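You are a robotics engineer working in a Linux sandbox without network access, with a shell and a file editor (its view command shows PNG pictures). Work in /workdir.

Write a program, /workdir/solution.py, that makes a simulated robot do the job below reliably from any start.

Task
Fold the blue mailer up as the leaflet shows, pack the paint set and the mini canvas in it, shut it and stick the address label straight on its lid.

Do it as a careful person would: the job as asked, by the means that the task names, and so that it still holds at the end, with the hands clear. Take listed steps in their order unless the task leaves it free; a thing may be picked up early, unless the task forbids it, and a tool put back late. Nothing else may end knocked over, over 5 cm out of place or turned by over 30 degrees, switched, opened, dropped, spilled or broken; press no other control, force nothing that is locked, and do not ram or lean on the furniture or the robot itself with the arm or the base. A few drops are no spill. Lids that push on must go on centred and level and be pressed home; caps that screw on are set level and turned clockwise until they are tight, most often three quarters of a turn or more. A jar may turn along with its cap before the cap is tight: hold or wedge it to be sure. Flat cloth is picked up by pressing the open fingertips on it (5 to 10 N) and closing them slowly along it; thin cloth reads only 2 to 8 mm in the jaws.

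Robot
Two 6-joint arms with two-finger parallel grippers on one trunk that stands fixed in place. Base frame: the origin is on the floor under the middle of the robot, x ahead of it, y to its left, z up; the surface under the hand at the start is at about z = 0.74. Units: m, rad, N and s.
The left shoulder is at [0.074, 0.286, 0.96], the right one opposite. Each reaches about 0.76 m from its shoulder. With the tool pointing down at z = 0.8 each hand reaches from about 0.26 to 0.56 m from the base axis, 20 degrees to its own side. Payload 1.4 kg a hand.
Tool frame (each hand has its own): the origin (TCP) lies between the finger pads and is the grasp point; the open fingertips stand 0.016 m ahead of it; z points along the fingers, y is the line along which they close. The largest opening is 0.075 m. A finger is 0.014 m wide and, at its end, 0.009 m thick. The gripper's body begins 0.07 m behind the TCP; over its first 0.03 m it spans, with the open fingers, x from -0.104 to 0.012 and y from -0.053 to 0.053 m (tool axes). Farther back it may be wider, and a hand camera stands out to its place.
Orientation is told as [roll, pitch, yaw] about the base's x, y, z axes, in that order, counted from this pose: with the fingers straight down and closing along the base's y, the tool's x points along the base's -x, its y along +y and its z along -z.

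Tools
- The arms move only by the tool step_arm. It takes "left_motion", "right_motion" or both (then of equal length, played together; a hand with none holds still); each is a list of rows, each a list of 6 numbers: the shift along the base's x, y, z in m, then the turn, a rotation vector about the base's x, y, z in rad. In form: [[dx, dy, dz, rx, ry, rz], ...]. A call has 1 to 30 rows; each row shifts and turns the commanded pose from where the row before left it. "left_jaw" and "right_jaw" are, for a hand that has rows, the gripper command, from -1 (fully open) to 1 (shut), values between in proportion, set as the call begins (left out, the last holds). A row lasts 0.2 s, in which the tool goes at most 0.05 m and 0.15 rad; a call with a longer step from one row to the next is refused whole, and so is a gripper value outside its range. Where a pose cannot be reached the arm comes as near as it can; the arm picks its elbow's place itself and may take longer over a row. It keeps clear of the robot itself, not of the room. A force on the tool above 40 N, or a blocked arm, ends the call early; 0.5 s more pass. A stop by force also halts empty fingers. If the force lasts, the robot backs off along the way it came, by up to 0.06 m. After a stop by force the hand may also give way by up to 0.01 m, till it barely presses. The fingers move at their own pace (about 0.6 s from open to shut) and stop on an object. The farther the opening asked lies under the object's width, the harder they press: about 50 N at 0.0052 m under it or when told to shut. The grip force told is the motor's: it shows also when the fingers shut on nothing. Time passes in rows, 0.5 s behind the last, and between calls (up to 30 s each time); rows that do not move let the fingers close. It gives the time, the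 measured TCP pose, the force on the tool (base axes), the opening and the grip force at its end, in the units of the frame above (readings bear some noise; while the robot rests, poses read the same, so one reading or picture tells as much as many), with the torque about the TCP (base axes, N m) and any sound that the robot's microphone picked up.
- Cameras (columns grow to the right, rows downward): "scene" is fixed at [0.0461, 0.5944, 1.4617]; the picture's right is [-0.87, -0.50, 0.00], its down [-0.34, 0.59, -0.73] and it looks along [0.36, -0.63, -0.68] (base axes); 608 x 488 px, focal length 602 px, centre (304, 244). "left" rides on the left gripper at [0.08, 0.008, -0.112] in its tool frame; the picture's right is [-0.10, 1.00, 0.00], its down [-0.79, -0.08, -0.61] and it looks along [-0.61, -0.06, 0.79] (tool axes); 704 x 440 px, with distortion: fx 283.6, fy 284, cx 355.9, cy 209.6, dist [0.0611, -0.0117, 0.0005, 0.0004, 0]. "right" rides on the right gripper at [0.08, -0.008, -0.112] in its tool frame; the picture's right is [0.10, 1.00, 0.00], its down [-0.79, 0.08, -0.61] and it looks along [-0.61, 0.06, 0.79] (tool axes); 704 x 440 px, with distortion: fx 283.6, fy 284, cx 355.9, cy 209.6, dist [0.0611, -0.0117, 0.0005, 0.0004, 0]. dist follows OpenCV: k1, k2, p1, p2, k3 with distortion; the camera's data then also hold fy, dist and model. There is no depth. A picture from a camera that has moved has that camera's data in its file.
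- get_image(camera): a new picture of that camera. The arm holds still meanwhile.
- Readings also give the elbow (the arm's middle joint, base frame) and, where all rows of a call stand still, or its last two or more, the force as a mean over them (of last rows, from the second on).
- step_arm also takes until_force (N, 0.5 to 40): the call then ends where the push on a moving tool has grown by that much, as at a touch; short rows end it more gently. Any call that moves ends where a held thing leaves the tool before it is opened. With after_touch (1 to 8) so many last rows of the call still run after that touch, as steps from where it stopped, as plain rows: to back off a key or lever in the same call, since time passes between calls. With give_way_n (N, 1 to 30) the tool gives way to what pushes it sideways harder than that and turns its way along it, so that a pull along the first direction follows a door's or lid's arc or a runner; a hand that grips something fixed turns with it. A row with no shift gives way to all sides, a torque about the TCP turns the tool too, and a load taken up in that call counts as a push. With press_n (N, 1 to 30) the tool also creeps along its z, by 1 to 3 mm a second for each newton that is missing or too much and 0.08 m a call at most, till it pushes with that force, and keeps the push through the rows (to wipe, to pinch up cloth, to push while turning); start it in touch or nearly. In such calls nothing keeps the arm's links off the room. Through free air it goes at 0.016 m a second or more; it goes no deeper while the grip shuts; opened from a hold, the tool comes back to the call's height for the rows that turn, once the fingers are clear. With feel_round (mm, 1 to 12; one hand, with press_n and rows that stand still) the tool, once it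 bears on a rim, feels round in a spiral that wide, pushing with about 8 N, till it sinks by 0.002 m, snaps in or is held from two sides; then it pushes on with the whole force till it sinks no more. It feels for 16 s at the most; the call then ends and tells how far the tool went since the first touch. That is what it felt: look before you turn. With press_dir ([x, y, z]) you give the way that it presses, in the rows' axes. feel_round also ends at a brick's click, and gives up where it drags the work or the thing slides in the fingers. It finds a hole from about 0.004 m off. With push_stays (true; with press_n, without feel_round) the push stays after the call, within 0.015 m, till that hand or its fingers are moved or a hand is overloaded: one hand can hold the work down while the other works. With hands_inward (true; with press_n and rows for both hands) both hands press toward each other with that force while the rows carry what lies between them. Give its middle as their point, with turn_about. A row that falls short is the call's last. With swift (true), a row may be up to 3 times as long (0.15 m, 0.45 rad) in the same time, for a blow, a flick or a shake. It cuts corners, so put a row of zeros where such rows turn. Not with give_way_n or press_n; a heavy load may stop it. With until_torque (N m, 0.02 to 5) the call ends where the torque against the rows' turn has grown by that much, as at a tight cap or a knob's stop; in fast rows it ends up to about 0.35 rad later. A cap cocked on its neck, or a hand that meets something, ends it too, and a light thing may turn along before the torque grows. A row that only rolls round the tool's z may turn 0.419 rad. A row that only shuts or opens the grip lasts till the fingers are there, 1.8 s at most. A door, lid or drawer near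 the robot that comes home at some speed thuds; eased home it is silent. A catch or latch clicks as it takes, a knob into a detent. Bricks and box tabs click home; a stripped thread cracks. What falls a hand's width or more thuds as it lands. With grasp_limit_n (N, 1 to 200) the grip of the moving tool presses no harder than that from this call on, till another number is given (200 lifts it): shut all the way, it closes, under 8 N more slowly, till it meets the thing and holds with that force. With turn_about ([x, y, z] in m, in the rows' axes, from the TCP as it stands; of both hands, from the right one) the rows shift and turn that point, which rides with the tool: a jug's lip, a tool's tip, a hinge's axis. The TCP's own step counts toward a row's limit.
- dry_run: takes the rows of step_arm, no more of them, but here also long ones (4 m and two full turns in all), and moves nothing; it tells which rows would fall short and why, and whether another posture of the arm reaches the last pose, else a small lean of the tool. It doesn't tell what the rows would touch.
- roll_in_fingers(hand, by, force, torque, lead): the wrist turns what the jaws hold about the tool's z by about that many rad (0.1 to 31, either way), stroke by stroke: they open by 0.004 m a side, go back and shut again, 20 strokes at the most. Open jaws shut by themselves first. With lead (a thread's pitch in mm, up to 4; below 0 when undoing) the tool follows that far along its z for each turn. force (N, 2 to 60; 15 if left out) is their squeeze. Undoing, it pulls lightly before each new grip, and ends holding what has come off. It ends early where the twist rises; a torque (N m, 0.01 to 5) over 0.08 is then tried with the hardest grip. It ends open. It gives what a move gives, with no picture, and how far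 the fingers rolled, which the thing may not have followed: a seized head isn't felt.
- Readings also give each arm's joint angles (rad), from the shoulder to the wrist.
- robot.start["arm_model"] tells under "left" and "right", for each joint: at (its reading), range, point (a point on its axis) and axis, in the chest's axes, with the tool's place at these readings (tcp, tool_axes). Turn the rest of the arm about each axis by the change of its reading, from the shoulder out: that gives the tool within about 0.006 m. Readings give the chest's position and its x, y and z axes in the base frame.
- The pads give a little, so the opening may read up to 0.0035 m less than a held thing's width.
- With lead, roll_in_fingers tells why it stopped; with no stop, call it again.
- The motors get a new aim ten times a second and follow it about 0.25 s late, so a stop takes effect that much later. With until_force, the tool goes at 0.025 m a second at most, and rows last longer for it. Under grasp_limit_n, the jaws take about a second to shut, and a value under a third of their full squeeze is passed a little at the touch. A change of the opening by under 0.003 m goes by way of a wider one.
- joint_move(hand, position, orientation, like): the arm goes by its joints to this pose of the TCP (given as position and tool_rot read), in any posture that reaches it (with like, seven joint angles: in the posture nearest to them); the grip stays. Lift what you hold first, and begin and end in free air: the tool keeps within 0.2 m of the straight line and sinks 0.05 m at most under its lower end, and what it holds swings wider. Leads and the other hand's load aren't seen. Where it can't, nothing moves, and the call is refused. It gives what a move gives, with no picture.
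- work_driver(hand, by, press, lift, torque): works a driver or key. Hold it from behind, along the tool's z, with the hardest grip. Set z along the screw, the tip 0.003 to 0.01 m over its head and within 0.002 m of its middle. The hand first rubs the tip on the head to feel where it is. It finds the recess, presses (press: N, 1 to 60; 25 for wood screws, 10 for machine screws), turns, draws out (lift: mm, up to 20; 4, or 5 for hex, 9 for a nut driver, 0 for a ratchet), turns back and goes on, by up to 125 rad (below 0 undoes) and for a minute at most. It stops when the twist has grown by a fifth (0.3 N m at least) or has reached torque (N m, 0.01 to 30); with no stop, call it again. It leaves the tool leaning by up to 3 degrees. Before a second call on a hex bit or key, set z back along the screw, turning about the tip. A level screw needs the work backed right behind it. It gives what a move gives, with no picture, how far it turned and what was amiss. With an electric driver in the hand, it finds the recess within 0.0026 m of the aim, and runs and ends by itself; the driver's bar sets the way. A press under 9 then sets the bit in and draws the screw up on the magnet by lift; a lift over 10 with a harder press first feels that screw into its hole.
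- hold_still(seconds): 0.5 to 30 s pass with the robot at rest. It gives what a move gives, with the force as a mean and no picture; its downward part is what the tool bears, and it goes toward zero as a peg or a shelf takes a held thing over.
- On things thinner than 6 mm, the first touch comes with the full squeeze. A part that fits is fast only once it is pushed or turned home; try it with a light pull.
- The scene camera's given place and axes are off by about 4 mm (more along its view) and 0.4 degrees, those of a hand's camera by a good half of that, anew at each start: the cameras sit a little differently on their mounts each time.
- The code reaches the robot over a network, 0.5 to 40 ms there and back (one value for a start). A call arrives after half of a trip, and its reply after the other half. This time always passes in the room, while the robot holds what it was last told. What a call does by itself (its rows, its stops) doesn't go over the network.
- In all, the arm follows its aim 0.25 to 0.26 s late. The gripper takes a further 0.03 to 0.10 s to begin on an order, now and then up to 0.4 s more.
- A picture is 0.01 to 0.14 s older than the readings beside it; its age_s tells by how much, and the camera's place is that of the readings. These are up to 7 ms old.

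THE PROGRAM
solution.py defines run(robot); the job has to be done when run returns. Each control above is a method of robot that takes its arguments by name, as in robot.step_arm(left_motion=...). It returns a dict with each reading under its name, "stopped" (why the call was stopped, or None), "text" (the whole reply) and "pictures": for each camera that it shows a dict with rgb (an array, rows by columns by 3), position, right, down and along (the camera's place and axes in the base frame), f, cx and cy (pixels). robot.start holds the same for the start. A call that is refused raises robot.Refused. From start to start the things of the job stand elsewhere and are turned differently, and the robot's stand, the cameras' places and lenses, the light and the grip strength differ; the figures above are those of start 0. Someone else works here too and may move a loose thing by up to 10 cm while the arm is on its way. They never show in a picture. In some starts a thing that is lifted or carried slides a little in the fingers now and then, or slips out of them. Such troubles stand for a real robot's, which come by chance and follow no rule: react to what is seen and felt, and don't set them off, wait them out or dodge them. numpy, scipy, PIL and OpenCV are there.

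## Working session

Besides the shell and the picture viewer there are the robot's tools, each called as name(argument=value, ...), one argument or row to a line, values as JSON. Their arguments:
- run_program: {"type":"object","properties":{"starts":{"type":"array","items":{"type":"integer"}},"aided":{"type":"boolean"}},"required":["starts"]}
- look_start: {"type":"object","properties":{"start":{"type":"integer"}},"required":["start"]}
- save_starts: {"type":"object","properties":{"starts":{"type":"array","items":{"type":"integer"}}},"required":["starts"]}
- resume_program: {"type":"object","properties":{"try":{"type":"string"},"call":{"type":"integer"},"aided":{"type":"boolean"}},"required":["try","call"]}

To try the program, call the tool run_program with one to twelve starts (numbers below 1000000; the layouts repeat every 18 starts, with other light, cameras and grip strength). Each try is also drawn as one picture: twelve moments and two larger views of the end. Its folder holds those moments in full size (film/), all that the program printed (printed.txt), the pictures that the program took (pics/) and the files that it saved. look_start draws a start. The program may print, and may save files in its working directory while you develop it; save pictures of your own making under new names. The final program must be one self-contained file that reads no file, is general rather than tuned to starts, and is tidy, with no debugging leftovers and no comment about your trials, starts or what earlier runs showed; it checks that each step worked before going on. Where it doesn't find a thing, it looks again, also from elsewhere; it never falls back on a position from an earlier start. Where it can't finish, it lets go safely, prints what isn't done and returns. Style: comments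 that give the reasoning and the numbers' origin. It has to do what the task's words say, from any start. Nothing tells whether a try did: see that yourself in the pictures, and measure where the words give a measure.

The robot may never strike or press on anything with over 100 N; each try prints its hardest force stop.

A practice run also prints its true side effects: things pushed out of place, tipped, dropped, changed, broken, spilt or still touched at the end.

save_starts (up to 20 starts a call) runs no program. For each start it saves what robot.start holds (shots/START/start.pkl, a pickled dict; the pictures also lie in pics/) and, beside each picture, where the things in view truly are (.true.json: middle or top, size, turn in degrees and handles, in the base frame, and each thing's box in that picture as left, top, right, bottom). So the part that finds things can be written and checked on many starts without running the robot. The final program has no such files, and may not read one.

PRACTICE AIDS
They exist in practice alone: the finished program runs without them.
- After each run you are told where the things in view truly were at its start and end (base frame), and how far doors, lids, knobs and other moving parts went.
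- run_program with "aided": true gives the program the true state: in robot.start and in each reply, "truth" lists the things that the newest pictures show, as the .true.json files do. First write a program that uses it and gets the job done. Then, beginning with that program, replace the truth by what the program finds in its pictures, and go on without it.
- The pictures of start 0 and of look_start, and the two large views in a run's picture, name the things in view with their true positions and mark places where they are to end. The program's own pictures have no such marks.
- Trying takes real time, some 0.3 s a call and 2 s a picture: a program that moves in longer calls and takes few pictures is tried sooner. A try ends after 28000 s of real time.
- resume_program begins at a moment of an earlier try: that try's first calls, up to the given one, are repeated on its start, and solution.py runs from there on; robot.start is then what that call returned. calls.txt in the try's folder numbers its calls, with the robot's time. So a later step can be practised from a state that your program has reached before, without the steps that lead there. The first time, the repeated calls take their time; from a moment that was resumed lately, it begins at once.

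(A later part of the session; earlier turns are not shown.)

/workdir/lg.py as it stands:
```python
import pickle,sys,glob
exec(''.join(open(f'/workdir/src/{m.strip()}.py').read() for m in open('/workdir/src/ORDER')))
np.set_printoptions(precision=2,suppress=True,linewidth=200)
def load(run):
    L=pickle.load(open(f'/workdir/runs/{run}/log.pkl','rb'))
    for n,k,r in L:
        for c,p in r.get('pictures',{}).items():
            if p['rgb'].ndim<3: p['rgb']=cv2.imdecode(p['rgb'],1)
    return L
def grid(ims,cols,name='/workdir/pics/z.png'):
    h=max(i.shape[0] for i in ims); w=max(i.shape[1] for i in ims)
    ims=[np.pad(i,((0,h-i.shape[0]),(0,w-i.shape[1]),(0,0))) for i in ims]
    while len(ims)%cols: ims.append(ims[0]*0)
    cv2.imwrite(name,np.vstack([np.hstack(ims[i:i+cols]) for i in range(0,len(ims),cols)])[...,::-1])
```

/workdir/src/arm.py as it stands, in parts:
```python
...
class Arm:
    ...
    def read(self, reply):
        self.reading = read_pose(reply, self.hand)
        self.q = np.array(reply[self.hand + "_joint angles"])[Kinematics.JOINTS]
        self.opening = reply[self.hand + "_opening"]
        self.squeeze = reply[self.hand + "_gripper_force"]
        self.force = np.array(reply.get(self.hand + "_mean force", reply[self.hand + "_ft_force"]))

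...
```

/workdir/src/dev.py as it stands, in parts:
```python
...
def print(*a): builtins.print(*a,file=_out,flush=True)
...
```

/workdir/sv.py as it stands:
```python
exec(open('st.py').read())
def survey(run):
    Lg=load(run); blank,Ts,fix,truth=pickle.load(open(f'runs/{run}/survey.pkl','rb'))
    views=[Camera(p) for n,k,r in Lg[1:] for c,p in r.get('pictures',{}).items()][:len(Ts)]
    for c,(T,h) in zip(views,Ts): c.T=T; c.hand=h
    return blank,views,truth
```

```bash
cd /workdir && cat src/plan.py src/things.py
```

```text
class Room:
    """The table and how far each point above it is from the things that stand there."""
    CELL = 0.007
    CORNER = np.array([0.0, -0.77, TABLE])
    SHAPE, LEVELS = (130, 220), 80

    def __init__(self, heights, table):
        self.heights, self.table = heights, table
        layers = [self.cells() + level * self.CELL * EZ for level in range(self.LEVELS)]

        def field(distance):
            return np.dstack([np.float32(distance(points)) for points in layers])

        plate = field(trunk_distance)
        # What else each kind of thing must keep off: a hand that works alone has the other arm parked beside it.
        # The shelf's size includes the margin that the robot keeps with its hands, which the card doesn't need.
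        self.robot = {"card": plate + 0.012, "hand": plate} | {
            hand: np.minimum(plate, field(lambda p: box_distance(p, pose([0.19, -side * 0.41, 1.17]), [0.18, 0.085, 0.21])))
            for hand, side in zip(HANDS, (1, -1))}
        self.set_things([])

    @classmethod
    def unseen(cls):
        """The room before it is mapped: the table's loose things are up to 0.08 m high, leaflets stand at its back."""
        x = cls.cells()[..., 0]
        return cls(np.clip(3 * (x - 0.48), 0.08, 0.35), x > 0)

    @classmethod
    def mapped(cls, views, blank, boxes):
        """From pictures of the table with the flat blank and some known loose things on it."""
        cells = cls.cells()
        wood, free = [camera.shows("wood") for camera in views], [1 - camera.hidden for camera in views]

        def shows_table(z):
            """Whether about half of the pictures show the table behind each cell at this height."""
            seen, in_view = (sum(table_map(camera, np.float32(image), cls.CELL, cls.CORNER[:2], cls.SHAPE, TABLE + z)
                                 for camera, image in zip(views, images)) for images in (wood, free))
            return seen > np.maximum(0.9, 0.42 * in_view)

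        bare = ndimage.binary_opening(shows_table(0), np.ones((3, 3)))
        # The table is square to the robot; its front and its left end are where most of the wood stops.
        rows, columns = np.flatnonzero(bare.sum(1) > 25), np.flatnonzero(bare.sum(0) > 15)
        table = np.zeros(cls.SHAPE, bool)
        table[rows[0] + 1:, :columns[-1]] = True
        flat = apply(inv(blank), cells)
        known = bare | ~table | np.array([[cv2.pointPolygonTest(OUTLINE.astype(np.float32), p[:2], True) > -0.012
                                           for p in row] for row in flat])
        for T, half in boxes:
            known |= (np.abs(apply(inv(T), cells))[..., :2] < half[:2] + 0.012 + half[2]).all(-1)
        known = ~ndimage.binary_opening(~known, np.ones((3, 3)), border_value=1)
        # Where no table shows past a thing, it is a leaflet, which leans back by 1 in 3.
        behind = cells[..., 0] - np.maximum.accumulate(np.where(known, cells[..., 0], 0), 0)
        heights = np.where(known, 0, np.minimum(0.01 + 3 * behind, 0.4))
        for z in np.arange(0.22, 0.01, -0.02):
            heights[~known & shows_table(z)] = z
        # Shadows make low patches: small ones, and some beside the loose things.
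        patches, count = ndimage.label(heights > 0)
        shadow = (ndimage.maximum(heights, patches, range(count + 1)) < 0.045) & (np.bincount(patches.ravel()) < 60)
        heights[shadow[patches]] = 0
        for T, half in boxes:
            heights[(heights < 0.045) & (np.abs(apply(inv(T), cells))[..., :2] < half[:2] + 0.045).all(-1)] = 0
        return cls(heights, table)

    @classmethod
    def cells(cls):
        return np.dstack([*(np.indices(cls.SHAPE) * cls.CELL + cls.CORNER[:2, None, None]), np.full(cls.SHAPE, TABLE)])

    def set_things(self, boxes):
        """Adds loose things, each a pose and its half sizes, to what stands fixed."""
        heights = self.heights.copy()
        for T, half in boxes:
            under = (np.abs(apply(inv(T), self.cells()))[..., :2] < half[:2]).all(-1)
            heights[under] = np.maximum(heights[under], T[2, 3] + half[2] - TABLE)
        free = (np.arange(self.LEVELS) + 0.5) * self.CELL > heights[..., None]
        field = np.float32((ndimage.distance_transform_edt(free) - 0.5) * self.CELL)
        self.fields = {kind: np.minimum(field, near).ravel() for kind, near in self.robot.items()}

    def index(self, points, axis):
        cell = ((points[..., axis] - self.CORNER[axis]) / self.CELL + 0.5).astype(np.int32)
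        return np.clip(cell, 0, (*self.SHAPE, self.LEVELS)[axis] - 1)

    def gap(self, balls, kind="hand"):
        flat = (self.index(balls, 0) * self.SHAPE[1] + self.index(balls, 1)) * self.LEVELS + self.index(balls, 2)
        return (self.fields[kind][flat] - balls[..., 3]).min(-1)

    def bears(self, points):
        return self.table[self.index(points, 0), self.index(points, 1)].all(-1)


# A clearance of GOOD covers what the arms' calibration and their sag leave open; under TIGHT nothing is tried.
GOOD, TIGHT = 0.014, 0.005


class Way:
    """One hand's part in a step: key poses in the mailer's frame, the first of them in free air."""

    def __init__(self, poses, shape, how, cost=0.0, presses=False, only=None, shared=slice(None)):
        self.poses, self.shape, self.how, self.cost = np.array(poses), shape, how, cost
        self.presses = presses   # on the card, so that the table must be under its last pose
        self.only = only         # the arm that it is for, if not for both
        self.shared = shared     # the poses at which the other hand is there too

    def clearance(self, arm, stations, room, alone):
        T = stations[:, None] @ self.poses
        gap = np.where((room.bears(T[:, -1:, :3, 3]) | (not self.presses)) & (self.only in (None, arm)), 1.0, -1.0)
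        for k in range(len(self.poses)):
            ok = gap > TIGHT
            gap[ok] = np.minimum(gap[ok], arm.reach(T[ok, k]))
        for k in range(len(self.poses)):
            ok = gap > TIGHT
            balls = arm.kin.shape(T[ok, k], self.shape[OUTERMOST])
            gap[ok] = np.minimum(gap[ok], room.gap(balls, arm.hand if alone else "hand"))
        return gap


class Step:
    """Something to be done to the mailer. It offers ways for the working hand and for one that holds."""
    name = ""
    support = [(0, 0)]   # places on the blank (mm) that need the table under them
    failures = ()        # the arm, the way and the station of each try that didn't work

    def ways(self, m):
        raise NotImplementedError

    def holds(self, m):
        return None

    def states(self, m):
        return [m]


class Choice:
    """The best way of doing a step, for each of many places of the mailer (stations)."""

    def __init__(self, step, bench):
        self.step, self.m, self.room, self.arms = step, bench.mailer.own(), bench.room, bench.arms
        self.ways, self.holds = step.ways(self.m), step.holds(self.m)
        self.here = bench.mailer.T
        self.weigh(self.here[None])

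    def weigh(self, stations):
        step, m, room, self.stations = self.step, self.m, self.room, stations
        self.space = np.where(room.bears(placed(stations, np.pad(step.support, ((0, 0), (0, 2))) / 1000)), 1.0, -1.0)
        # The card may come nearer to things than a hand may, and where it lies already it has room.
        lying = np.where(np.abs(stations - self.here).max((1, 2)) < 1e-6, 1, rims_gap(m.rims(), stations, room))
        swept = [state.rims()[np.abs(state.rims() - m.rims()).max(1) > 0.001] for state in step.states(m)]
        for gap in [lying] + [rims_gap(rims, stations, room) for rims in swept if len(rims)]:
            self.space = np.minimum(self.space, gap + 0.008)
        self.work = self.values(self.ways, self.space > TIGHT, room, self.holds is None)
        for arm, how, T in step.failures:
            # What has failed at about this station is left as a last resort, and that arm is trusted less there.
            near = np.linalg.norm((stations - T)[:, :2] @ [[0.1, 0], [0, 0], [0, 0], [0, 1]], axis=(1, 2)) < 0.04
            share = np.where(near, np.array([[0.15 if way.how == how else 0.7] for way in self.ways] or 1), 1)
            values = self.work[self.arms.index(arm)]
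            values[:] = np.minimum(values, TIGHT + share * (values - TIGHT))
        self.value = self.work.max((0, 1))
        if self.holds is not None:
            self.hold = self.values(self.holds, self.value > TIGHT, room, False)
            self.value = np.minimum(self.work.max(1), self.hold.max(1)[::-1]).max(0)

    def values(self, ways, wanted, room, alone):
        """Clearance less cost, by arm, way and station."""
        out = np.full((2, max(1, len(ways)), len(wanted)), -1, np.float32)
        for (a, arm), (w, way) in itertools.product(enumerate(self.arms), enumerate(ways)):
            gap = np.minimum(way.clearance(arm, self.stations[wanted], room, alone), self.space[wanted])
            out[a, w, wanted] = np.minimum(gap, 2 * GOOD) - way.cost
        return out

    def best(self, k):
        """At one station: the value, the working arm and its way, the holding arm and its way."""
        best = (-1.0, None, None, None, None)
        S = self.stations[k]
        for flat in np.argsort(-self.work[..., k], None)[:12]:
            a, w = np.unravel_index(flat, self.work.shape[:2])
            value = self.work[a, w, k]
            if value <= max(best[0], TIGHT):
                break
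            arm, way, other = self.arms[a], self.ways[w], self.arms[1 - a]
            if self.holds is None:
                return value, arm, way, None, None
            swept = arm.kin.shape(S @ way.poses[way.shared], way.shape).reshape(-1, 4)
            small, large = swept[swept[:, 3] < 0.01], swept[swept[:, 3] >= 0.01]
            tree = cKDTree(small[:, :3])
            for h in np.argsort(-self.hold[1 - a, :, k])[:40]:
                if self.hold[1 - a, h, k] <= max(best[0], TIGHT):
                    break
                balls = other.kin.shape(S @ self.holds[h].poses[-1], SHUT_HAND)
                distance, nearest = tree.query(balls[:, :3])
                # The robot itself keeps its hands 0.012 m apart.
                apart = min((distance - balls[:, 3] - small[nearest, 3]).min() - 0.007, gap_between(large, balls) - 0.003)
                both = min(value, self.hold[1 - a, h, k], apart)
                if both > best[0]:
                    best = (both, arm, way, other, self.holds[h])
        return best


def rims_gap(rims, stations, room):
    """How far points of the mailer are from the things on the table, and from the robot, at each station."""
    return np.concatenate([room.gap(placed(part, rims), "card") for part in np.array_split(stations, len(stations) // 2000 + 1)])


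def handles(m):
    """Holds by which the mailer can be slid about: on standing flaps and walls, or with both fingertips on the card."""
    spots = [("front", u, -84) for u in (-35, 35)] + [("tuck", 0, 232)]
    spots += [(("inner", s), s * 188, 0) for s in (1, -1)] + [(("wing", s), s * 104, 160) for s in (1, -1)]
    spots = [(name, u, v) for name, u, v in spots if 55 < m.slope(name) < 110 and m.at(name, u, v)[2] < 0.075]
    spots += [(("outer", s), s * 125, -10) for s in (1, -1) if m.locked(s)]
    ways = []
    for (name, u, v), flip, tilt in itertools.product(spots, (1, -1), (0, -20, 20) if len(spots) < 4 else (0,)):
        # The jaws come down nearer to upright than the flap stands, and turn it that far.
        turn = np.clip(88 - m.slope(name), -8, 18)
        G, own = m.folded({name: m.angles[name] + turn}).grasping(name, u, v, flip, tilt), [name]
        if name[0] == "outer":
            G, own = shifted(G, 0.0034 * m.way(name, 0, 0, 1)), [key for key in PANELS if key[1] == name[1]]
        poses, width = [shifted(G, -0.055 * G[:3, 2]), G], 0.028 + 0.001 * abs(turn)
        if m.gap(placed(np.array(poses), hand_shape(width)), own).min() > 0.005:
            # A pull on the front wall could bend it open again while nothing holds it.
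            ways.append(Way(poses, hand_shape(width), (name, width), abs(tilt) * 1e-4 + 0.002 * (name == "front")))
    return ways


class Routes:
    """The stations that the mailer can be slid to, with what it takes to get there."""
    STEP = (0.015, 0.015, math.radians(7.5))
    REGRASP = 25   # as costly as so many steps

    def __init__(self, bench):
        m, room = bench.mailer.own(), bench.room
        here = np.r_[bench.mailer.T[:2, 3], yaw_of(bench.mailer.T)]
        spans = [np.arange(min(0, round((low - at) / step)), max(0, round((high - at) / step)) + 1)
                 for at, step, low, high in zip(here, self.STEP, (0.2, -0.34), (0.54, 0.22))] + [np.arange(48)]
        index = np.stack(np.meshgrid(*spans, indexing="ij"), -1)
        places = here + index.reshape(-1, 3) * self.STEP
        stations = np.array([on_table(0, 0, yaw) for yaw in places[:48, 2]])[index[..., 2].ravel()]
        stations[:, :2, 3] = places[:, :2]
        first = np.flatnonzero(~index.reshape(-1, 3).any(1))[0]
        gap = rims_gap(m.rims(), stations, room)
        middle = placed(stations, np.array([[0, 0.02, 0, 0], [0, 0.06, 0, 0]]))
        free = (gap >= min(0.004, gap[first])) & room.bears(middle)
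        free[first] = True
        number = np.where(free, np.cumsum(free) - 1, -1).reshape(index.shape[:3])
        self.stations, self.gap, self.first, n = stations[free], gap[free], number.ravel()[first], free.sum()
        self.grasps = [(arm, way) for arm in bench.rig.arms.values() for way in handles(m)]
        # One layer of the graph for the mailer let go, and one for each grasp.
        padded = np.pad(number, ((1, 1), (1, 1), (0, 0)), constant_values=-1)
        steps = [(np.roll(padded, d, (0, 1, 2))[1:-1, 1:-1][number >= 0], np.linalg.norm(d))
                 for d in itertools.product((-1, 0, 1), repeat=3) if d > (0, 0, 0)]
        near = np.clip(1 - self.gap / 0.015, 0, 2) * 6
        edges = [(np.zeros(0, np.int32),) * 3]
        for layer, (arm, way) in enumerate(self.grasps, 1):
            reach = way.clearance(arm, self.stations, room, True)
            ok = reach > 0.01
            a = np.flatnonzero(ok)
            edges.append((np.int32(a), np.int32(a + layer * n), self.REGRASP * (0.5 + 100 * way.cost) + 0 * a))
            for b, length in steps:
                a = np.flatnonzero(ok & (b >= 0) & ok[b])
                edges.append((np.int32(a + layer * n), np.int32(b[a] + layer * n), length * (1 + near[a] + near[b[a]])))
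        a, b, cost = map(np.concatenate, zip(*edges))
        graph = sparse.csr_matrix((cost, (a, b)), shape=(n * (len(self.grasps) + 1),) * 2)
        cost, self.before = dijkstra(graph, False, self.first, True)
        self.cost = cost[:n]

    def first_stroke(self, goal):
        """The grasp and the stations of the first part of the way to a station, and whether that is all of it."""
        nodes, n = [goal], len(self.stations)
        while nodes[-1] != self.first:
            nodes.append(self.before[nodes[-1]])
        stroke = list(itertools.takewhile(lambda node: node >= n, nodes[-2::-1]))
        return self.grasps[stroke[0] // n - 1], self.stations[np.array(stroke) % n], len(stroke) == len(nodes) - 2


class Thing:
    """A loose thing, known by the colour and the size (m) of its top."""

    def __init__(self, name, colour, length, width, height):
        self.name, self.colour, self.height = name, colour, height
        self.half = np.array([length, width, height]) / 2
        self.outline = np.array(box_corners(-1, 1, -1, 1)) * self.half[:2]
        self.T = None   # on the table under its middle
        self.packed = self.moved_aside = False

    def box(self):
        return shifted(self.T, self.height / 2 * EZ), self.half

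    def grasp(self, flip, tilt):
        """The tool pose across its width, in its own frame; the fingertips stay 4 mm above what it lies on."""
        axes = rot((flip < 0) * np.pi * EZ) @ DOWN @ rot(math.radians(tilt) * EY)
        return with_tip([0, 0, 0.004 + 0.006 * abs(math.sin(math.radians(tilt)))], axes)

    def layers(self):
        """Outlines on its top, each with what its colours count for it."""
        return [(self.outline, {self.colour: 1, "wood": -1, "card": -0.5})]

    def silhouette(self, camera):
        return 1 - camera.shows("wood") - camera.shows("card") - camera.hidden

    def find(self, cameras, within=None):
        """Looks for it all over the table, or within some distance of where it was. Gives how well it fits (0 to 1)."""
        cell, corner, shape = 0.004, np.array([0.1, -0.66]), (170, 290)
        if within:
            corner, shape = self.T[:2, 3] - within - 0.1, (round(2 * (within + 0.1) / cell),) * 2
        layers = []
        for outline, colours in self.layers():
            votes = (sum(weight * camera.shows(colour) for colour, weight in colours.items()) for camera in cameras)
            layers.append((outline, mosaic(cameras, votes, cell, corner, shape, TABLE + self.height)))
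        T, quality = match_outlines(layers, cell, corner, 3, 6)
        if quality > 0.35:
            self.T = self.refined(cameras, T)
        return quality

    def refined(self, cameras, T):
        """The pose near T at which its rim best fits its silhouette in the nearest pictures."""
        rim, normals = edge_points(self.outline, 0.003)
        views = []
        for camera in sorted(cameras, key=lambda c: np.linalg.norm(c.T[:3, 3] - T[:3, 3])):
            # Where a side is turned to the camera, its lower edge is the rim.
            facing = dot(apply(inv(T), camera.T[:3, 3]) - rim, normals) > 0
            points = rim + (self.height - 2 * self.half[2] * facing)[:, None] * EZ
            pixels = camera.project(apply(T, points + np.array([-0.008, 0.008])[:, None, None] * normals))
            seen = (camera.inside(pixels) & (sample(camera.hidden, pixels) == 0)).all(0)
            if seen.mean() > 0.6 and len(views) < 6:
                views.append((camera, cv2.GaussianBlur(self.silhouette(camera), (0, 0), 1), points[seen], normals[seen]))

        def moved(x):
            return T @ pose([x[0], x[1], 0], rot(x[2] / self.half[0] * EZ))

        def misfit(x, depths):
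            return sum((np.sign(depths) @ sample(image, camera.project(apply(moved(x), points + depths[:, None, None] * out)))).sum()
                       for camera, image, points, out in views)

        x = np.zeros(3)
        for reach in (0.006, 0.002):
            x = optimize.minimize(misfit, x, (np.linspace(-reach, reach, 6),), "Nelder-Mead", options={
                "initial_simplex": x + reach * np.eye(4, 3), "xatol": 1e-4, "fatol": 1.0}).x
        return moved(x)


class Label(Thing):
    """The label, which sticks out over the front edge of its dark feeder; its y runs toward the feeder."""
    BEHIND, FEEDER = 0.0475, np.array([0.06, 0.059, 0.0375])   # the feeder's middle from the label's; its half sizes

    def __init__(self):
        super().__init__("label", "white", 0.054, 0.07, 0)
        self.height = 2 * self.FEEDER[2]

    def box(self):
        return self.T @ pose([0, self.BEHIND, self.height / 2]), self.FEEDER

    def layers(self):
        x, y, _ = self.FEEDER
        top = box_corners(-x, x, self.BEHIND - y, self.BEHIND + y)
        notch = self.outline[[0, 3, 2, 1]].clip([-1, self.BEHIND - y], 1)
        return [(self.outline, {"white": 1, "dark": -1, "wood": -1, "card": -1}),
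                (np.vstack([top[:1], notch, top[1:]]), {"dark": 1, "white": -1, "wood": -1, "card": -1})]

    def silhouette(self, camera):
        return camera.shows("white")


def loose_things():
    return Thing("paint set", "orange", 0.11, 0.038, 0.018), Thing("canvas", "white", 0.076, 0.051, 0.017), Label()
```

```bash
cd /workdir && cat tab.py t7.py && ls runs | awk -F_ '{print $1}' | uniq | tail -8 && ls runs/083_start41 runs/083_start41/film && df -h /workdir | tail -1 && free -m
```

```text
# tab.py RUN side : exact angles and the tab's place
import pickle,sys,math
run=sys.argv[1]; side=sys.argv[2] if len(sys.argv)>2 else 'right'
L=pickle.load(open(f'runs/{run}/log.pkl','rb')); A={}; last=None; rep=L[0][2]
for name,k,r in L:
    if 'click' in r.get('text',''): print('   click at',r.get('n'))
    if 'left_opening' in r and name!='get_image': rep=r
    new=False
    for t in r.get('truth',[]):
        if 'now' in t: A[t['name'][12:]]=t['now']; new|=t['name'][12:].startswith(side) and 'wall' in t['name']
    o,t,i=[A.get(f'{side} {n}',0) for n in ('outer wall','wall top','inner wall')]
    if new and o+t+i>200 and (o,t,i)!=last:
        last=(o,t,i); a=[math.radians(x) for x in (o,o+t,o+t+i)]; ls=(58.9,6.8,60.9)
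        u=88.4+sum(l*math.cos(x) for l,x in zip(ls,a)); z=1.5+sum(l*math.sin(x) for l,x in zip(ls,a))
        print(r.get('n'),o,t,i,'slope',round(o+t+i,1),'tab',round(u,1),round(z,1),'walls',A.get('front wall'),A.get('back wall'),A.get(side+' front ear'),A.get(side+' back ear'),[(round(rep[h+'_opening']*1000,1),round(rep[h+'_gripper_force'])) for h in ('left','right')])
exec(open('sv.py').read()); import os
def bench_for(run):
    f=f'/tmp/room_{run}.pkl'
    if not os.path.exists(f) and not os.path.exists(f'runs/{run}/survey.pkl'):
        e=pickle.load(open(f'runs/{run}/marks.pkl','rb'))['a']['extra']; pickle.dump((e['B'],e['heights'].astype(float),e['table'],e['things']),open(f,'wb'))
    if not os.path.exists(f):
        blank,views,truth=survey(run)
        for c in views:
            if c.hand:
                for part in hand_parts(0.075)[:3]: c.hide(placed(c.T@inv(rig.arms[c.hand].lens()),part))
        things=loose_things()
        for t in things: t.find(views)
        room=Room.mapped(views,blank,[t.box() for t in things]); pickle.dump((blank,room.heights,room.table,[t.T for t in things]),open(f,'wb'))
    blank,h,tb,Ts=pickle.load(open(f,'rb')); b=Bench(rig); b.mailer=Mailer(blank); b.room=Room(h,tb)
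    for t,T in zip(b.things,Ts): t.T=T
    b.room.set_things([t.box() for t in b.things])
    def slide(arm,way,st): print(' slide',arm.hand[0],way.how[0],len(st),end=''); b.mailer=b.mailer.moved(st[-1])
    b.slide=slide; b.look=lambda a=None:None; b.park=lambda *a:None
    return b
def fake(f): return lambda s,b,*a: setattr(b,'mailer',f(s,b.mailer)) or print(' <'+s.name.split(' ',2)[-1]+'>',end='')
Crease.run=fake(lambda s,m: m.folded({s.flap:95 if s.goal else s.enough+7}|({("front ear",1):-35,("front ear",-1):-35} if s.flap=='front' else {}) if s.end==s.flap else {s.flap:37,s.end:37}))
BackWall.run=fake(lambda s,m: m.folded({"back": 90, "lid": -56, "tuck": 30,("back ear",1):-45,("back ear",-1):-45})); Ear.run=fake(lambda s,m: m.folded({s.ear:86}))
RollOver.run=fake(lambda s,m: with_side(m,s.side,90,270).folded({('front ear',s.side):90,('back ear',s.side):90,'front':90,'back':90}))
BendTuck.run=fake(lambda s,m: m.folded({'tuck':80,'lid':-58})); Shut.run=fake(lambda s,m: m.folded({'tuck':90,'lid':90}))
def pk(s,b,arm,way,*a): s.thing.packed=True; b.note_things(); print(' <',s.name,arm.hand,way.how,'>',end='')
Pack.run=pk
def lb(s,b,arm,way,holder,hold): s.label.packed=True; print(' <label',arm.hand,way.how,hold.how,round(math.degrees(yaw_of(s.place))),'>',end='')
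StickLabel.run=lb; SmoothLabel.run=fake(lambda s,m:m)
def carry(b,thing,arm,flip,tilt,goal,lift): print(' aside',thing.name,thing.T[:2,3],goal[:2,3],arm.hand,tilt,end=''); thing.T=goal; b.note_things()
Bench.carry=carry
def debug(*a):
    if a[0]=='station' and os.environ.get('V'): print(a[1:],end='')
if __name__=='__main__':
  for run in sys.argv[1:]:
    b=bench_for(run); t=time.time(); print('\n',run,end='')
    try:
        while b.make_room(0.03): pass
        b.do(creases()); b.do([Ear('front',s) for s in (1,-1)]); b.do([BackWall()])
        b.do([Ear('back',s) for s in (1,-1)])
        b.do([RollOver(s) for s in (1,-1)])
        for s in (BendTuck(),Pack(b,b.goods[0],0),Pack(b,b.goods[1],0.018),Shut()): b.do([s])
        b.do([StickLabel(b,0),StickLabel(b,180)]); b.do([SmoothLabel()])
    except Trouble as e: print(' !!',e)
    print(' time',round(time.time()-t),flush=True)
import resource; print('MB',resource.getrusage(0).ru_maxrss//1024)
076
077
078
079
080
081
082
083
runs/083_start41:
calls.txt
film
film.png
log.pkl
looks.pkl
marks.pkl
out.txt
pics
printed.txt
solution.py

runs/083_start41/film:
00_0s.png
01_78s.png
02_149s.png
03_269s.png
04_401s.png
05_495s.png
06_586s.png
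07_723s.png
08_834s.png
09_909s.png
10_979s.png
11_1031s.png
/dev/vda        252G  6.8G   75G   9% /
               total        used        free      shared  buff/cache   available
Mem:            3987         347        3522          13         343        3639
Swap:              0           0           0
```

```bash
cd /workdir && W=220 ./g 083 f 41 42; cat pv.py; cat tr.py | head -30
```

```text
=== 41
== mark f 632
station [0.35 0.07] -57 [22.24] 31.293
 look rlw=82 [0.345, 0.064] -59 
-- bend the tuck flap left (-25, -1, 15) ((1, -35), (0, 15), 225)
 tuck [-26.7 135.8 59.3] [5. 2. 1.] 2.2 52 l=-93 tf=130 [0.344, 0.064] -59 
 look l=-60 tf=77 [0.343, 0.065] -59 
== mark g 656
-- pack the paint set right (-1, 0) None
 find paint set [0.453, -0.285, 0.749] 134 0 True [356.66 -85.97 0. ]
 find paint set [0.345, 0.065, 0.752] -60 0 True packed [1.03 1.71 0. ]
 look [0.344, 0.066] -59 
-- pack the canvas right (-1, -12) None
 find canvas [0.548, -0.344, 0.748] -30 0 True [456.51 -36.3 0. ]
 find canvas [0.347, 0.067, 0.769] 121 0 True packed [0.69 3.09 0. ]
 look [0.345, 0.066] -59 
== mark h 683
station [0.31 0.04] -118 [22.92] 34.878
 look rlw=79 [0.299, 0.032] -119 
-- shut the lid right (25, -1, 15) ((-1, 0), (180, 28), 315) {'front': 87, 'back': 86, "('wing', 1)": 79, "('wing', -1)": 88, 'tuck': 77, 'lid': -60}
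 over [ 23.9 -7.9 123.6] [-0. 7. 18.] 75 0 bw=91 l=18 tf=76 [0.299, 0.032] -119 
 tuck 50 [ 25.2 5.1 110.1] [6. 3. 0.] 49.7 6 l=3 tf=124 [0.289, 0.037] -122 
 tuck 44 [ 26.3 -4.7 106.2] [-0. 2. 1.] 44.2 4 l=-3 tf=129 [0.274, 0.045] -123 
 tuck 38 [ 25.6 -10.1 100.2] [-5. 2. 1.] 38.5 6 l=-0 tf=137 [0.267, 0.048] -121 
 tuck 33 [26.1 -9.5 99.2] [-5. 1. 0.] 33.6 2 l=2 tf=144 [0.266, 0.047] -119 1 
 tuck 33 [ 25.7 -14.5 91.1] [1. 0. 4.] 33.2 2 l=12 [0.266, 0.047] -119 1 
 tuck 35 [ 25.5 -17.9 76.7] [ 3. -0. 3.] 38.4 1 l=22 rlw=80 tf=138 [0.266, 0.046] -119 2 
 tuck 35 [ 26.6 -15.4 82.8] [ 7. -1. 1.] 34.7 2 l=-2 tf=144 [0.262, 0.049] -120 2 
 tuck 75 [ 26. -37.8 81.9] [-3. 1. -0.] 74.5 0 tf=86 [0.26, 0.05] -121 3 
 home 0 [ 21.8 -37.1 70.6] [ 1. -1. 19.] 74.7 1 l=6 tf=91 [0.26, 0.051] -122 1 
 home 10 [ 24.4 -36.6 65.8] [ 0. -1. 27.] 74.6 1 tf=96 [0.26, 0.051] -121 
 home 20 [ 27.4 -36.4 61.6] [-0. -2. 35.] 74.7 2 tf=98 [0.26, 0.051] -121 1 
 look l=-2 tf=86 [0.258, 0.052] -123 13 
=== 42
== mark f 624
-- bend the tuck flap left (25, 1, -15) ((-1, -35), (180, 15), 90)
 tuck [ 27.4 138.4 54.4] [1. 3. 3.] 2.1 56 bw=85 l=-95 tf=131 [0.396, -0.058] 104 
 look l=-59 tf=78 [0.396, -0.058] 104 
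== mark g 639
-- pack the paint set right (1, 0) None
 find paint set [0.491, -0.375, 0.749] 37 0 True [-330.57 -15.49 0. ]
!! the paint set has been moved
 look [0.396, -0.058] 104 
-- pack the paint set right (1, -12) None
 find paint set [0.491, -0.375, 0.749] 37 0 True [-330.57 -15.49 0. ]
 find paint set [0.393, -0.058, 0.752] 104 0 True packed [0.73 2.91 0. ]
 look [0.396, -0.058] 104 
-- pack the canvas right (1, 12) None
 find canvas [0.35, -0.358, 0.748] -158 0 True [-279.96 117.21 0. ]
!! the canvas has been moved
 look [0.396, -0.058] 104 
-- pack the canvas right (-1, 12) None
 find canvas [0.35, -0.358, 0.748] -158 0 True [-279.96 117.21 0. ]
 find canvas [0.394, -0.054, 0.769] 103 0 True packed [4.37 0.97 0. ]
 look fw=86 [0.395, -0.059] 103 
== mark h 678
station [ 0.38 -0.06] 118 [23.89] 27.414
 look [0.384, -0.06] 118 
-- shut the lid left (25, -1, 15) ((-1, 25), (180, 28), 45) {'front': 86, 'back': 85, "('wing', 1)": 88, "('wing', -1)": 88, 'tuck': 77, 'lid': -59}
 over [ 25.1 -5.9 123.1] [-2. 5. 17.] 75.1 0 bw=91 l=17 tf=75 [0.384, -0.06] 118 
 tuck 50 [ 25.3 10.6 111.6] [8. 8. 9.] 53.5 8 l=4 tf=116 [0.386, -0.059] 116 
 tuck 44 [ 26.4 8.1 106.8] [-1. 3. 6.] 45.7 22 l=-3 tf=124 [0.395, -0.055] 113 
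 tuck 38 [ 25.7 4.6 103.7] [4. 4. 2.] 45.2 29 l=2 tf=126 [0.398, -0.053] 114 
 tuck 33 [ 24.8 -1.8 101.9] [7. 3. 1.] 43.8 30 tf=128 [0.405, -0.049] 116 
 tuck 33 [ 24.6 -10.7 88.2] [-7. -2. -1.] 30.4 4 l=13 tf=148 [0.414, -0.041] 118 
 tuck 35 [ 25. -15. 77.2] [8. 4. 0.] 33.2 4 l=23 tf=145 [0.415, -0.04] 118 1 
 tuck 35 [ 26.5 -15. 81.9] [ 3. 1. -1.] 32.9 4 l=-3 [0.423, -0.035] 118 
 tuck 75 [ 24.7 -36.6 84.9] [ 6. 2. -1.] 74.9 0 tf=86 [0.424, -0.035] 118 
 home 0 [ 24.6 -38. 71.5] [ 4. 1. 15.] 74.9 0 l=2 tf=90 [0.424, -0.035] 118 
 home 10 [ 27.3 -37.5 66. ] [ 0. -0. 28.] 75 1 tf=92 [0.424, -0.035] 118 
!! stopped in row 2 (left hand):  at 40 N 
 look l=1 tf=86 [0.424, -0.035] 118 
-- shut the lid left (25, -1, 15) ((-1, -25), (145, 28), 90) {'front': 86, 'back': 85, "('wing', 1)": 88, "('wing', -1)": 88, 'tuck': 86, 'lid': 1}
!! left hand out of reach, approached as far as the arm can: row 4 (row 4: the arm would meet the other arm; short by 0.005 m and 0.035 rad)
 look [0.424, -0.035] 118 
== mark i 736
exec(open('lg.py').read())
# pv.py run idx... : pictures counted from the end (negative) 
L=load(sys.argv[1]); P=[(r['n'],c,p['rgb']) for n,k,r in L[1:] for c,p in r.get('pictures',{}).items()]
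ims=[P[int(i)][2] for i in sys.argv[2:]]; print([P[int(i)][:2] for i in sys.argv[2:]]); grid(ims,2)
exec(open('lg.py').read())
L=load(sys.argv[1]); a,b=int(sys.argv[2]),int(sys.argv[3])
for n,k,r in L[1:]:
    if a<=r['n']<=b:
        if n=='step_arm':
            h='left' if 'left_motion' in k else 'right'
            print(r['n'],h[0],len(k[h+'_motion']),{a:(round(b,2) if isinstance(b,float) else b) for a,b in k.items() if 'motion' not in a},np.array(r[h+'_position'])*1000,np.round(r[h+'_ft_force']),round(r[h+'_opening']*1000,1),(r['stopped'] or '')[:60])
        else: print(r['n'],n,k)
```

View /workdir/runs/083_start42/film.png

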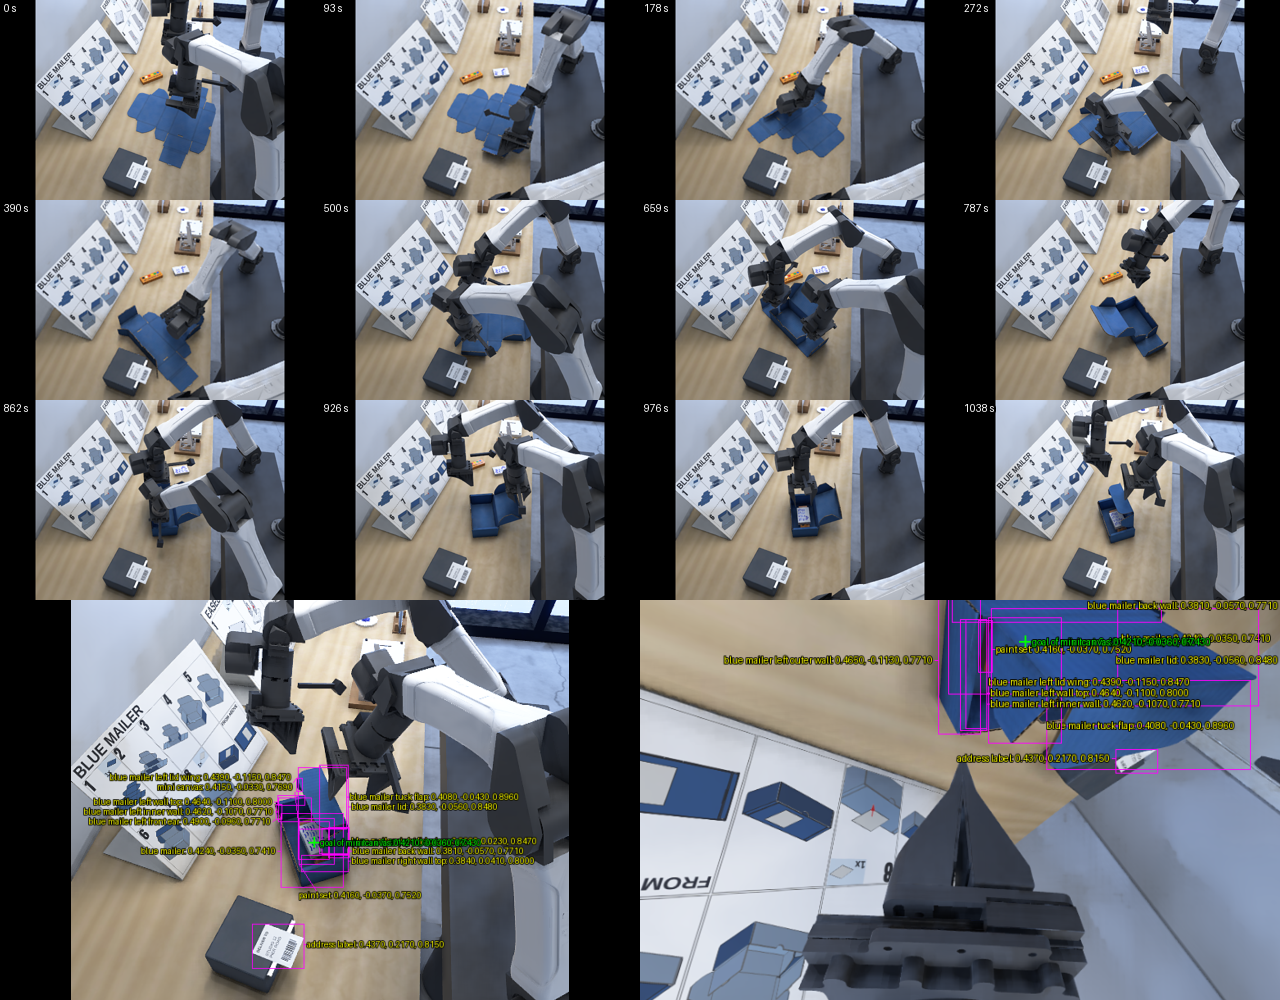

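```bash
cd /workdir && cat lg.py; python3 - <<'E'
exec(open('lg.py').read())
L=load('083_start41'); P=[(r['n'],c) for n,k,r in L[1:] for c,p in r.get('pictures',{}).items()]
print([(i-len(P),p) for i,p in enumerate(P)][-24:])
E
```

```text
import pickle,sys,glob
exec(''.join(open(f'/workdir/src/{m.strip()}.py').read() for m in open('/workdir/src/ORDER')))
np.set_printoptions(precision=2,suppress=True,linewidth=200)
def load(run):
    L=pickle.load(open(f'/workdir/runs/{run}/log.pkl','rb'))
    for n,k,r in L:
        for c,p in r.get('pictures',{}).items():
            if p['rgb'].ndim<3: p['rgb']=cv2.imdecode(p['rgb'],1)
    return L
def grid(ims,cols,name='/workdir/pics/z.png'):
    h=max(i.shape[0] for i in ims); w=max(i.shape[1] for i in ims)
    ims=[np.pad(i,((0,h-i.shape[0]),(0,w-i.shape[1]),(0,0))) for i in ims]
    while len(ims)%cols: ims.append(ims[0]*0)
    cv2.imwrite(name,np.vstack([np.hstack(ims[i:i+cols]) for i in range(0,len(ims),cols)])[...,::-1])
[(-24, (659, 'right')), (-23, (668, 'right')), (-22, (669, 'right')), (-21, (670, 'scene')), (-20, (672, 'right')), (-19, (681, 'right')), (-18, (682, 'right')), (-17, (683, 'scene')), (-16, (690, 'right')), (-15, (691, 'scene')), (-14, (697, 'right')), (-13, (699, 'right')), (-12, (704, 'right')), (-11, (709, 'right')), (-10, (714, 'right')), (-9, (719, 'right')), (-8, (721, 'right')), (-7, (723, 'right')), (-6, (725, 'right')), (-5, (727, 'right')), (-4, (729, 'right')), (-3, (731, 'right')), (-2, (734, 'right')), (-1, (735, 'scene'))]
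```

```bash
cd /workdir && python3 pv.py 083_start41 -14 -13 -12 -8 -6 -1; python3 tr.py 083_start41 692 733
```

```text
[(697, 'right'), (699, 'right'), (704, 'right'), (721, 'right'), (725, 'right'), (735, 'scene')]
692 l 8 {'left_jaw': 1.0} [354.4 131.5 860.9] [2. 1. 1.] 0.0 
693 l 2 {} [345.7 116.6 826.9] [-1.  0.  2.] 0.0 
694 l 5 {} [343.7 115.5 811.2] [ 5.  1. 20.] 0.0 
695 r 12 {'right_jaw': -1.0} [394.2 -74.7 900.3] [-7. -4. -2.] 74.9 
696 r 17 {} [285.9   4.8 878.8] [ 6. -3. 18.] 75.0 
697 get_image {'camera': 'right'}
698 r 2 {'right_jaw': -0.33, 'grasp_limit_n': 40} [294.8  -1.8 865. ] [-0. -6.  0.] 49.7 
699 get_image {'camera': 'right'}
700 r 2 {'right_jaw': -0.17, 'grasp_limit_n': 40} [291.1  -1.6 861. ] [-3. -5.  1.] 47.4 stopped in row 2 (right hand): the held thing left the tool;
701 joint_move {'hand': 'left', 'position': [0.3351, 0.1154, 0.8151], 'orientation': [-0.35599999999999987, 0.3490000000000002, 0.239], 'like': [0.291, 0.634, 0.0, 1.827, 0.796, 1.089, 0.565]}
702 joint_move {'hand': 'right', 'position': [0.2912, -0.0025, 0.8609], 'orientation': [0.05399999999999999, -0.20799999999999996, 1.003], 'like': [0.888, 0.459, 0.0, 1.724, 0.759, 1.494, -0.112]}
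703 r 1 {'right_jaw': -0.17, 'grasp_limit_n': 40} [285.2   2.1 861. ] [ 2. -0.  1.] 44.2 
704 get_image {'camera': 'right'}
705 r 2 {'right_jaw': -0.02, 'grasp_limit_n': 40} [281.2   4.9 856.4] [-2. -1.  0.] 40.6 stopped in row 2 (right hand): the held thing left the tool;
706 joint_move {'hand': 'left', 'position': [0.3332, 0.116, 0.8158], 'orientation': [-0.352, 0.3560000000000001, 0.241], 'like': [0.291, 0.634, 0.0, 1.827, 0.803, 1.089, 0.565]}
707 joint_move {'hand': 'right', 'position': [0.2813, 0.0049, 0.8565], 'orientation': [0.0050000000000001155, -0.21099999999999985, 1.035], 'like': [0.942, 0.457, 0.0, 1.745, 0.73, 1.546, -0.091]}
708 r 1 {'right_jaw': -0.02, 'grasp_limit_n': 40} [280.2   5.6 854.9] [4. 4. 1.] 38.5 
709 get_image {'camera': 'right'}
710 r 1 {'right_jaw': 0.12, 'grasp_limit_n': 40} [281.3   4.3 854.2] [-2. -1. -2.] 33.5 stopped in row 1 (right hand): the held thing left the tool;
711 joint_move {'hand': 'left', 'position': [0.3329, 0.116, 0.8164], 'orientation': [-0.353, 0.3600000000000001, 0.241], 'like': [0.291, 0.632, 0.0, 1.827, 0.805, 1.087, 0.565]}
712 joint_move {'hand': 'right', 'position': [0.2803, 0.0051, 0.8543], 'orientation': [-0.03799999999999992, -0.21100000000000008, 1.049], 'like': [0.963, 0.456, 0.0, 1.756, 0.717, 1.59, -0.084]}
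713 r 1 {'right_jaw': 0.12, 'grasp_limit_n': 40} [280.2   5.1 853.8] [3. 4. 0.] 33.6 
714 get_image {'camera': 'right'}
715 r 2 {'right_jaw': 0.12, 'grasp_limit_n': 40} [277.7   6.6 849.4] [-1. -2. -2.] 33.3 stopped in row 2 (right hand): the held thing left the tool;
716 joint_move {'hand': 'left', 'position': [0.3326, 0.1158, 0.8166], 'orientation': [-0.35400000000000004, 0.3620000000000001, 0.24099999999999994], 'like': [0.291, 0.634, 0.0, 1.827, 0.806, 1.086, 0.565]}
717 joint_move {'hand': 'right', 'position': [0.2778, 0.0066, 0.8495], 'orientation': [-0.13100000000000006, -0.2160000000000002, 1.0750000000000002], 'like': [1.012, 0.454, 0.0, 1.785, 0.677, 1.688, -0.063]}
718 r 1 {'right_jaw': 0.12, 'grasp_limit_n': 40} [274.8   8.7 845.3] [-1. -1.  4.] 33.2 
719 get_image {'camera': 'right'}
720 r 2 {'right_jaw': 0.07, 'grasp_limit_n': 40} [270.8  11.7 830.6] [-1. -2.  3.] 38.4 
721 get_image {'camera': 'right'}
722 r 4 {'right_jaw': 0.07, 'grasp_limit_n': 40} [275.1   7.3 837.7] [-4. -6.  1.] 34.7 
723 get_image {'camera': 'right'}
724 r 2 {'right_jaw': -1.0, 'grasp_limit_n': 40} [256.4  18.3 837.2] [ 3.  2. -0.] 74.5 
725 get_image {'camera': 'right'}
726 r 3 {} [258.2  21.9 825.6] [-1. -1. 19.] 74.7 
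727 get_image {'camera': 'right'}
728 r 2 {} [257.3  19.5 820.9] [-1.  0. 27.] 74.6 
729 get_image {'camera': 'right'}
730 r 2 {} [256.   16.8 816.7] [-2.  1. 35.] 74.7 
731 get_image {'camera': 'right'}
732 r 4 {} [252.3  23.2 867.2] [ 3.  5. -2.] 74.5 
733 l 3 {} [353.7 133.3 857.7] [ 1.  0. -2.] 0.0 
```

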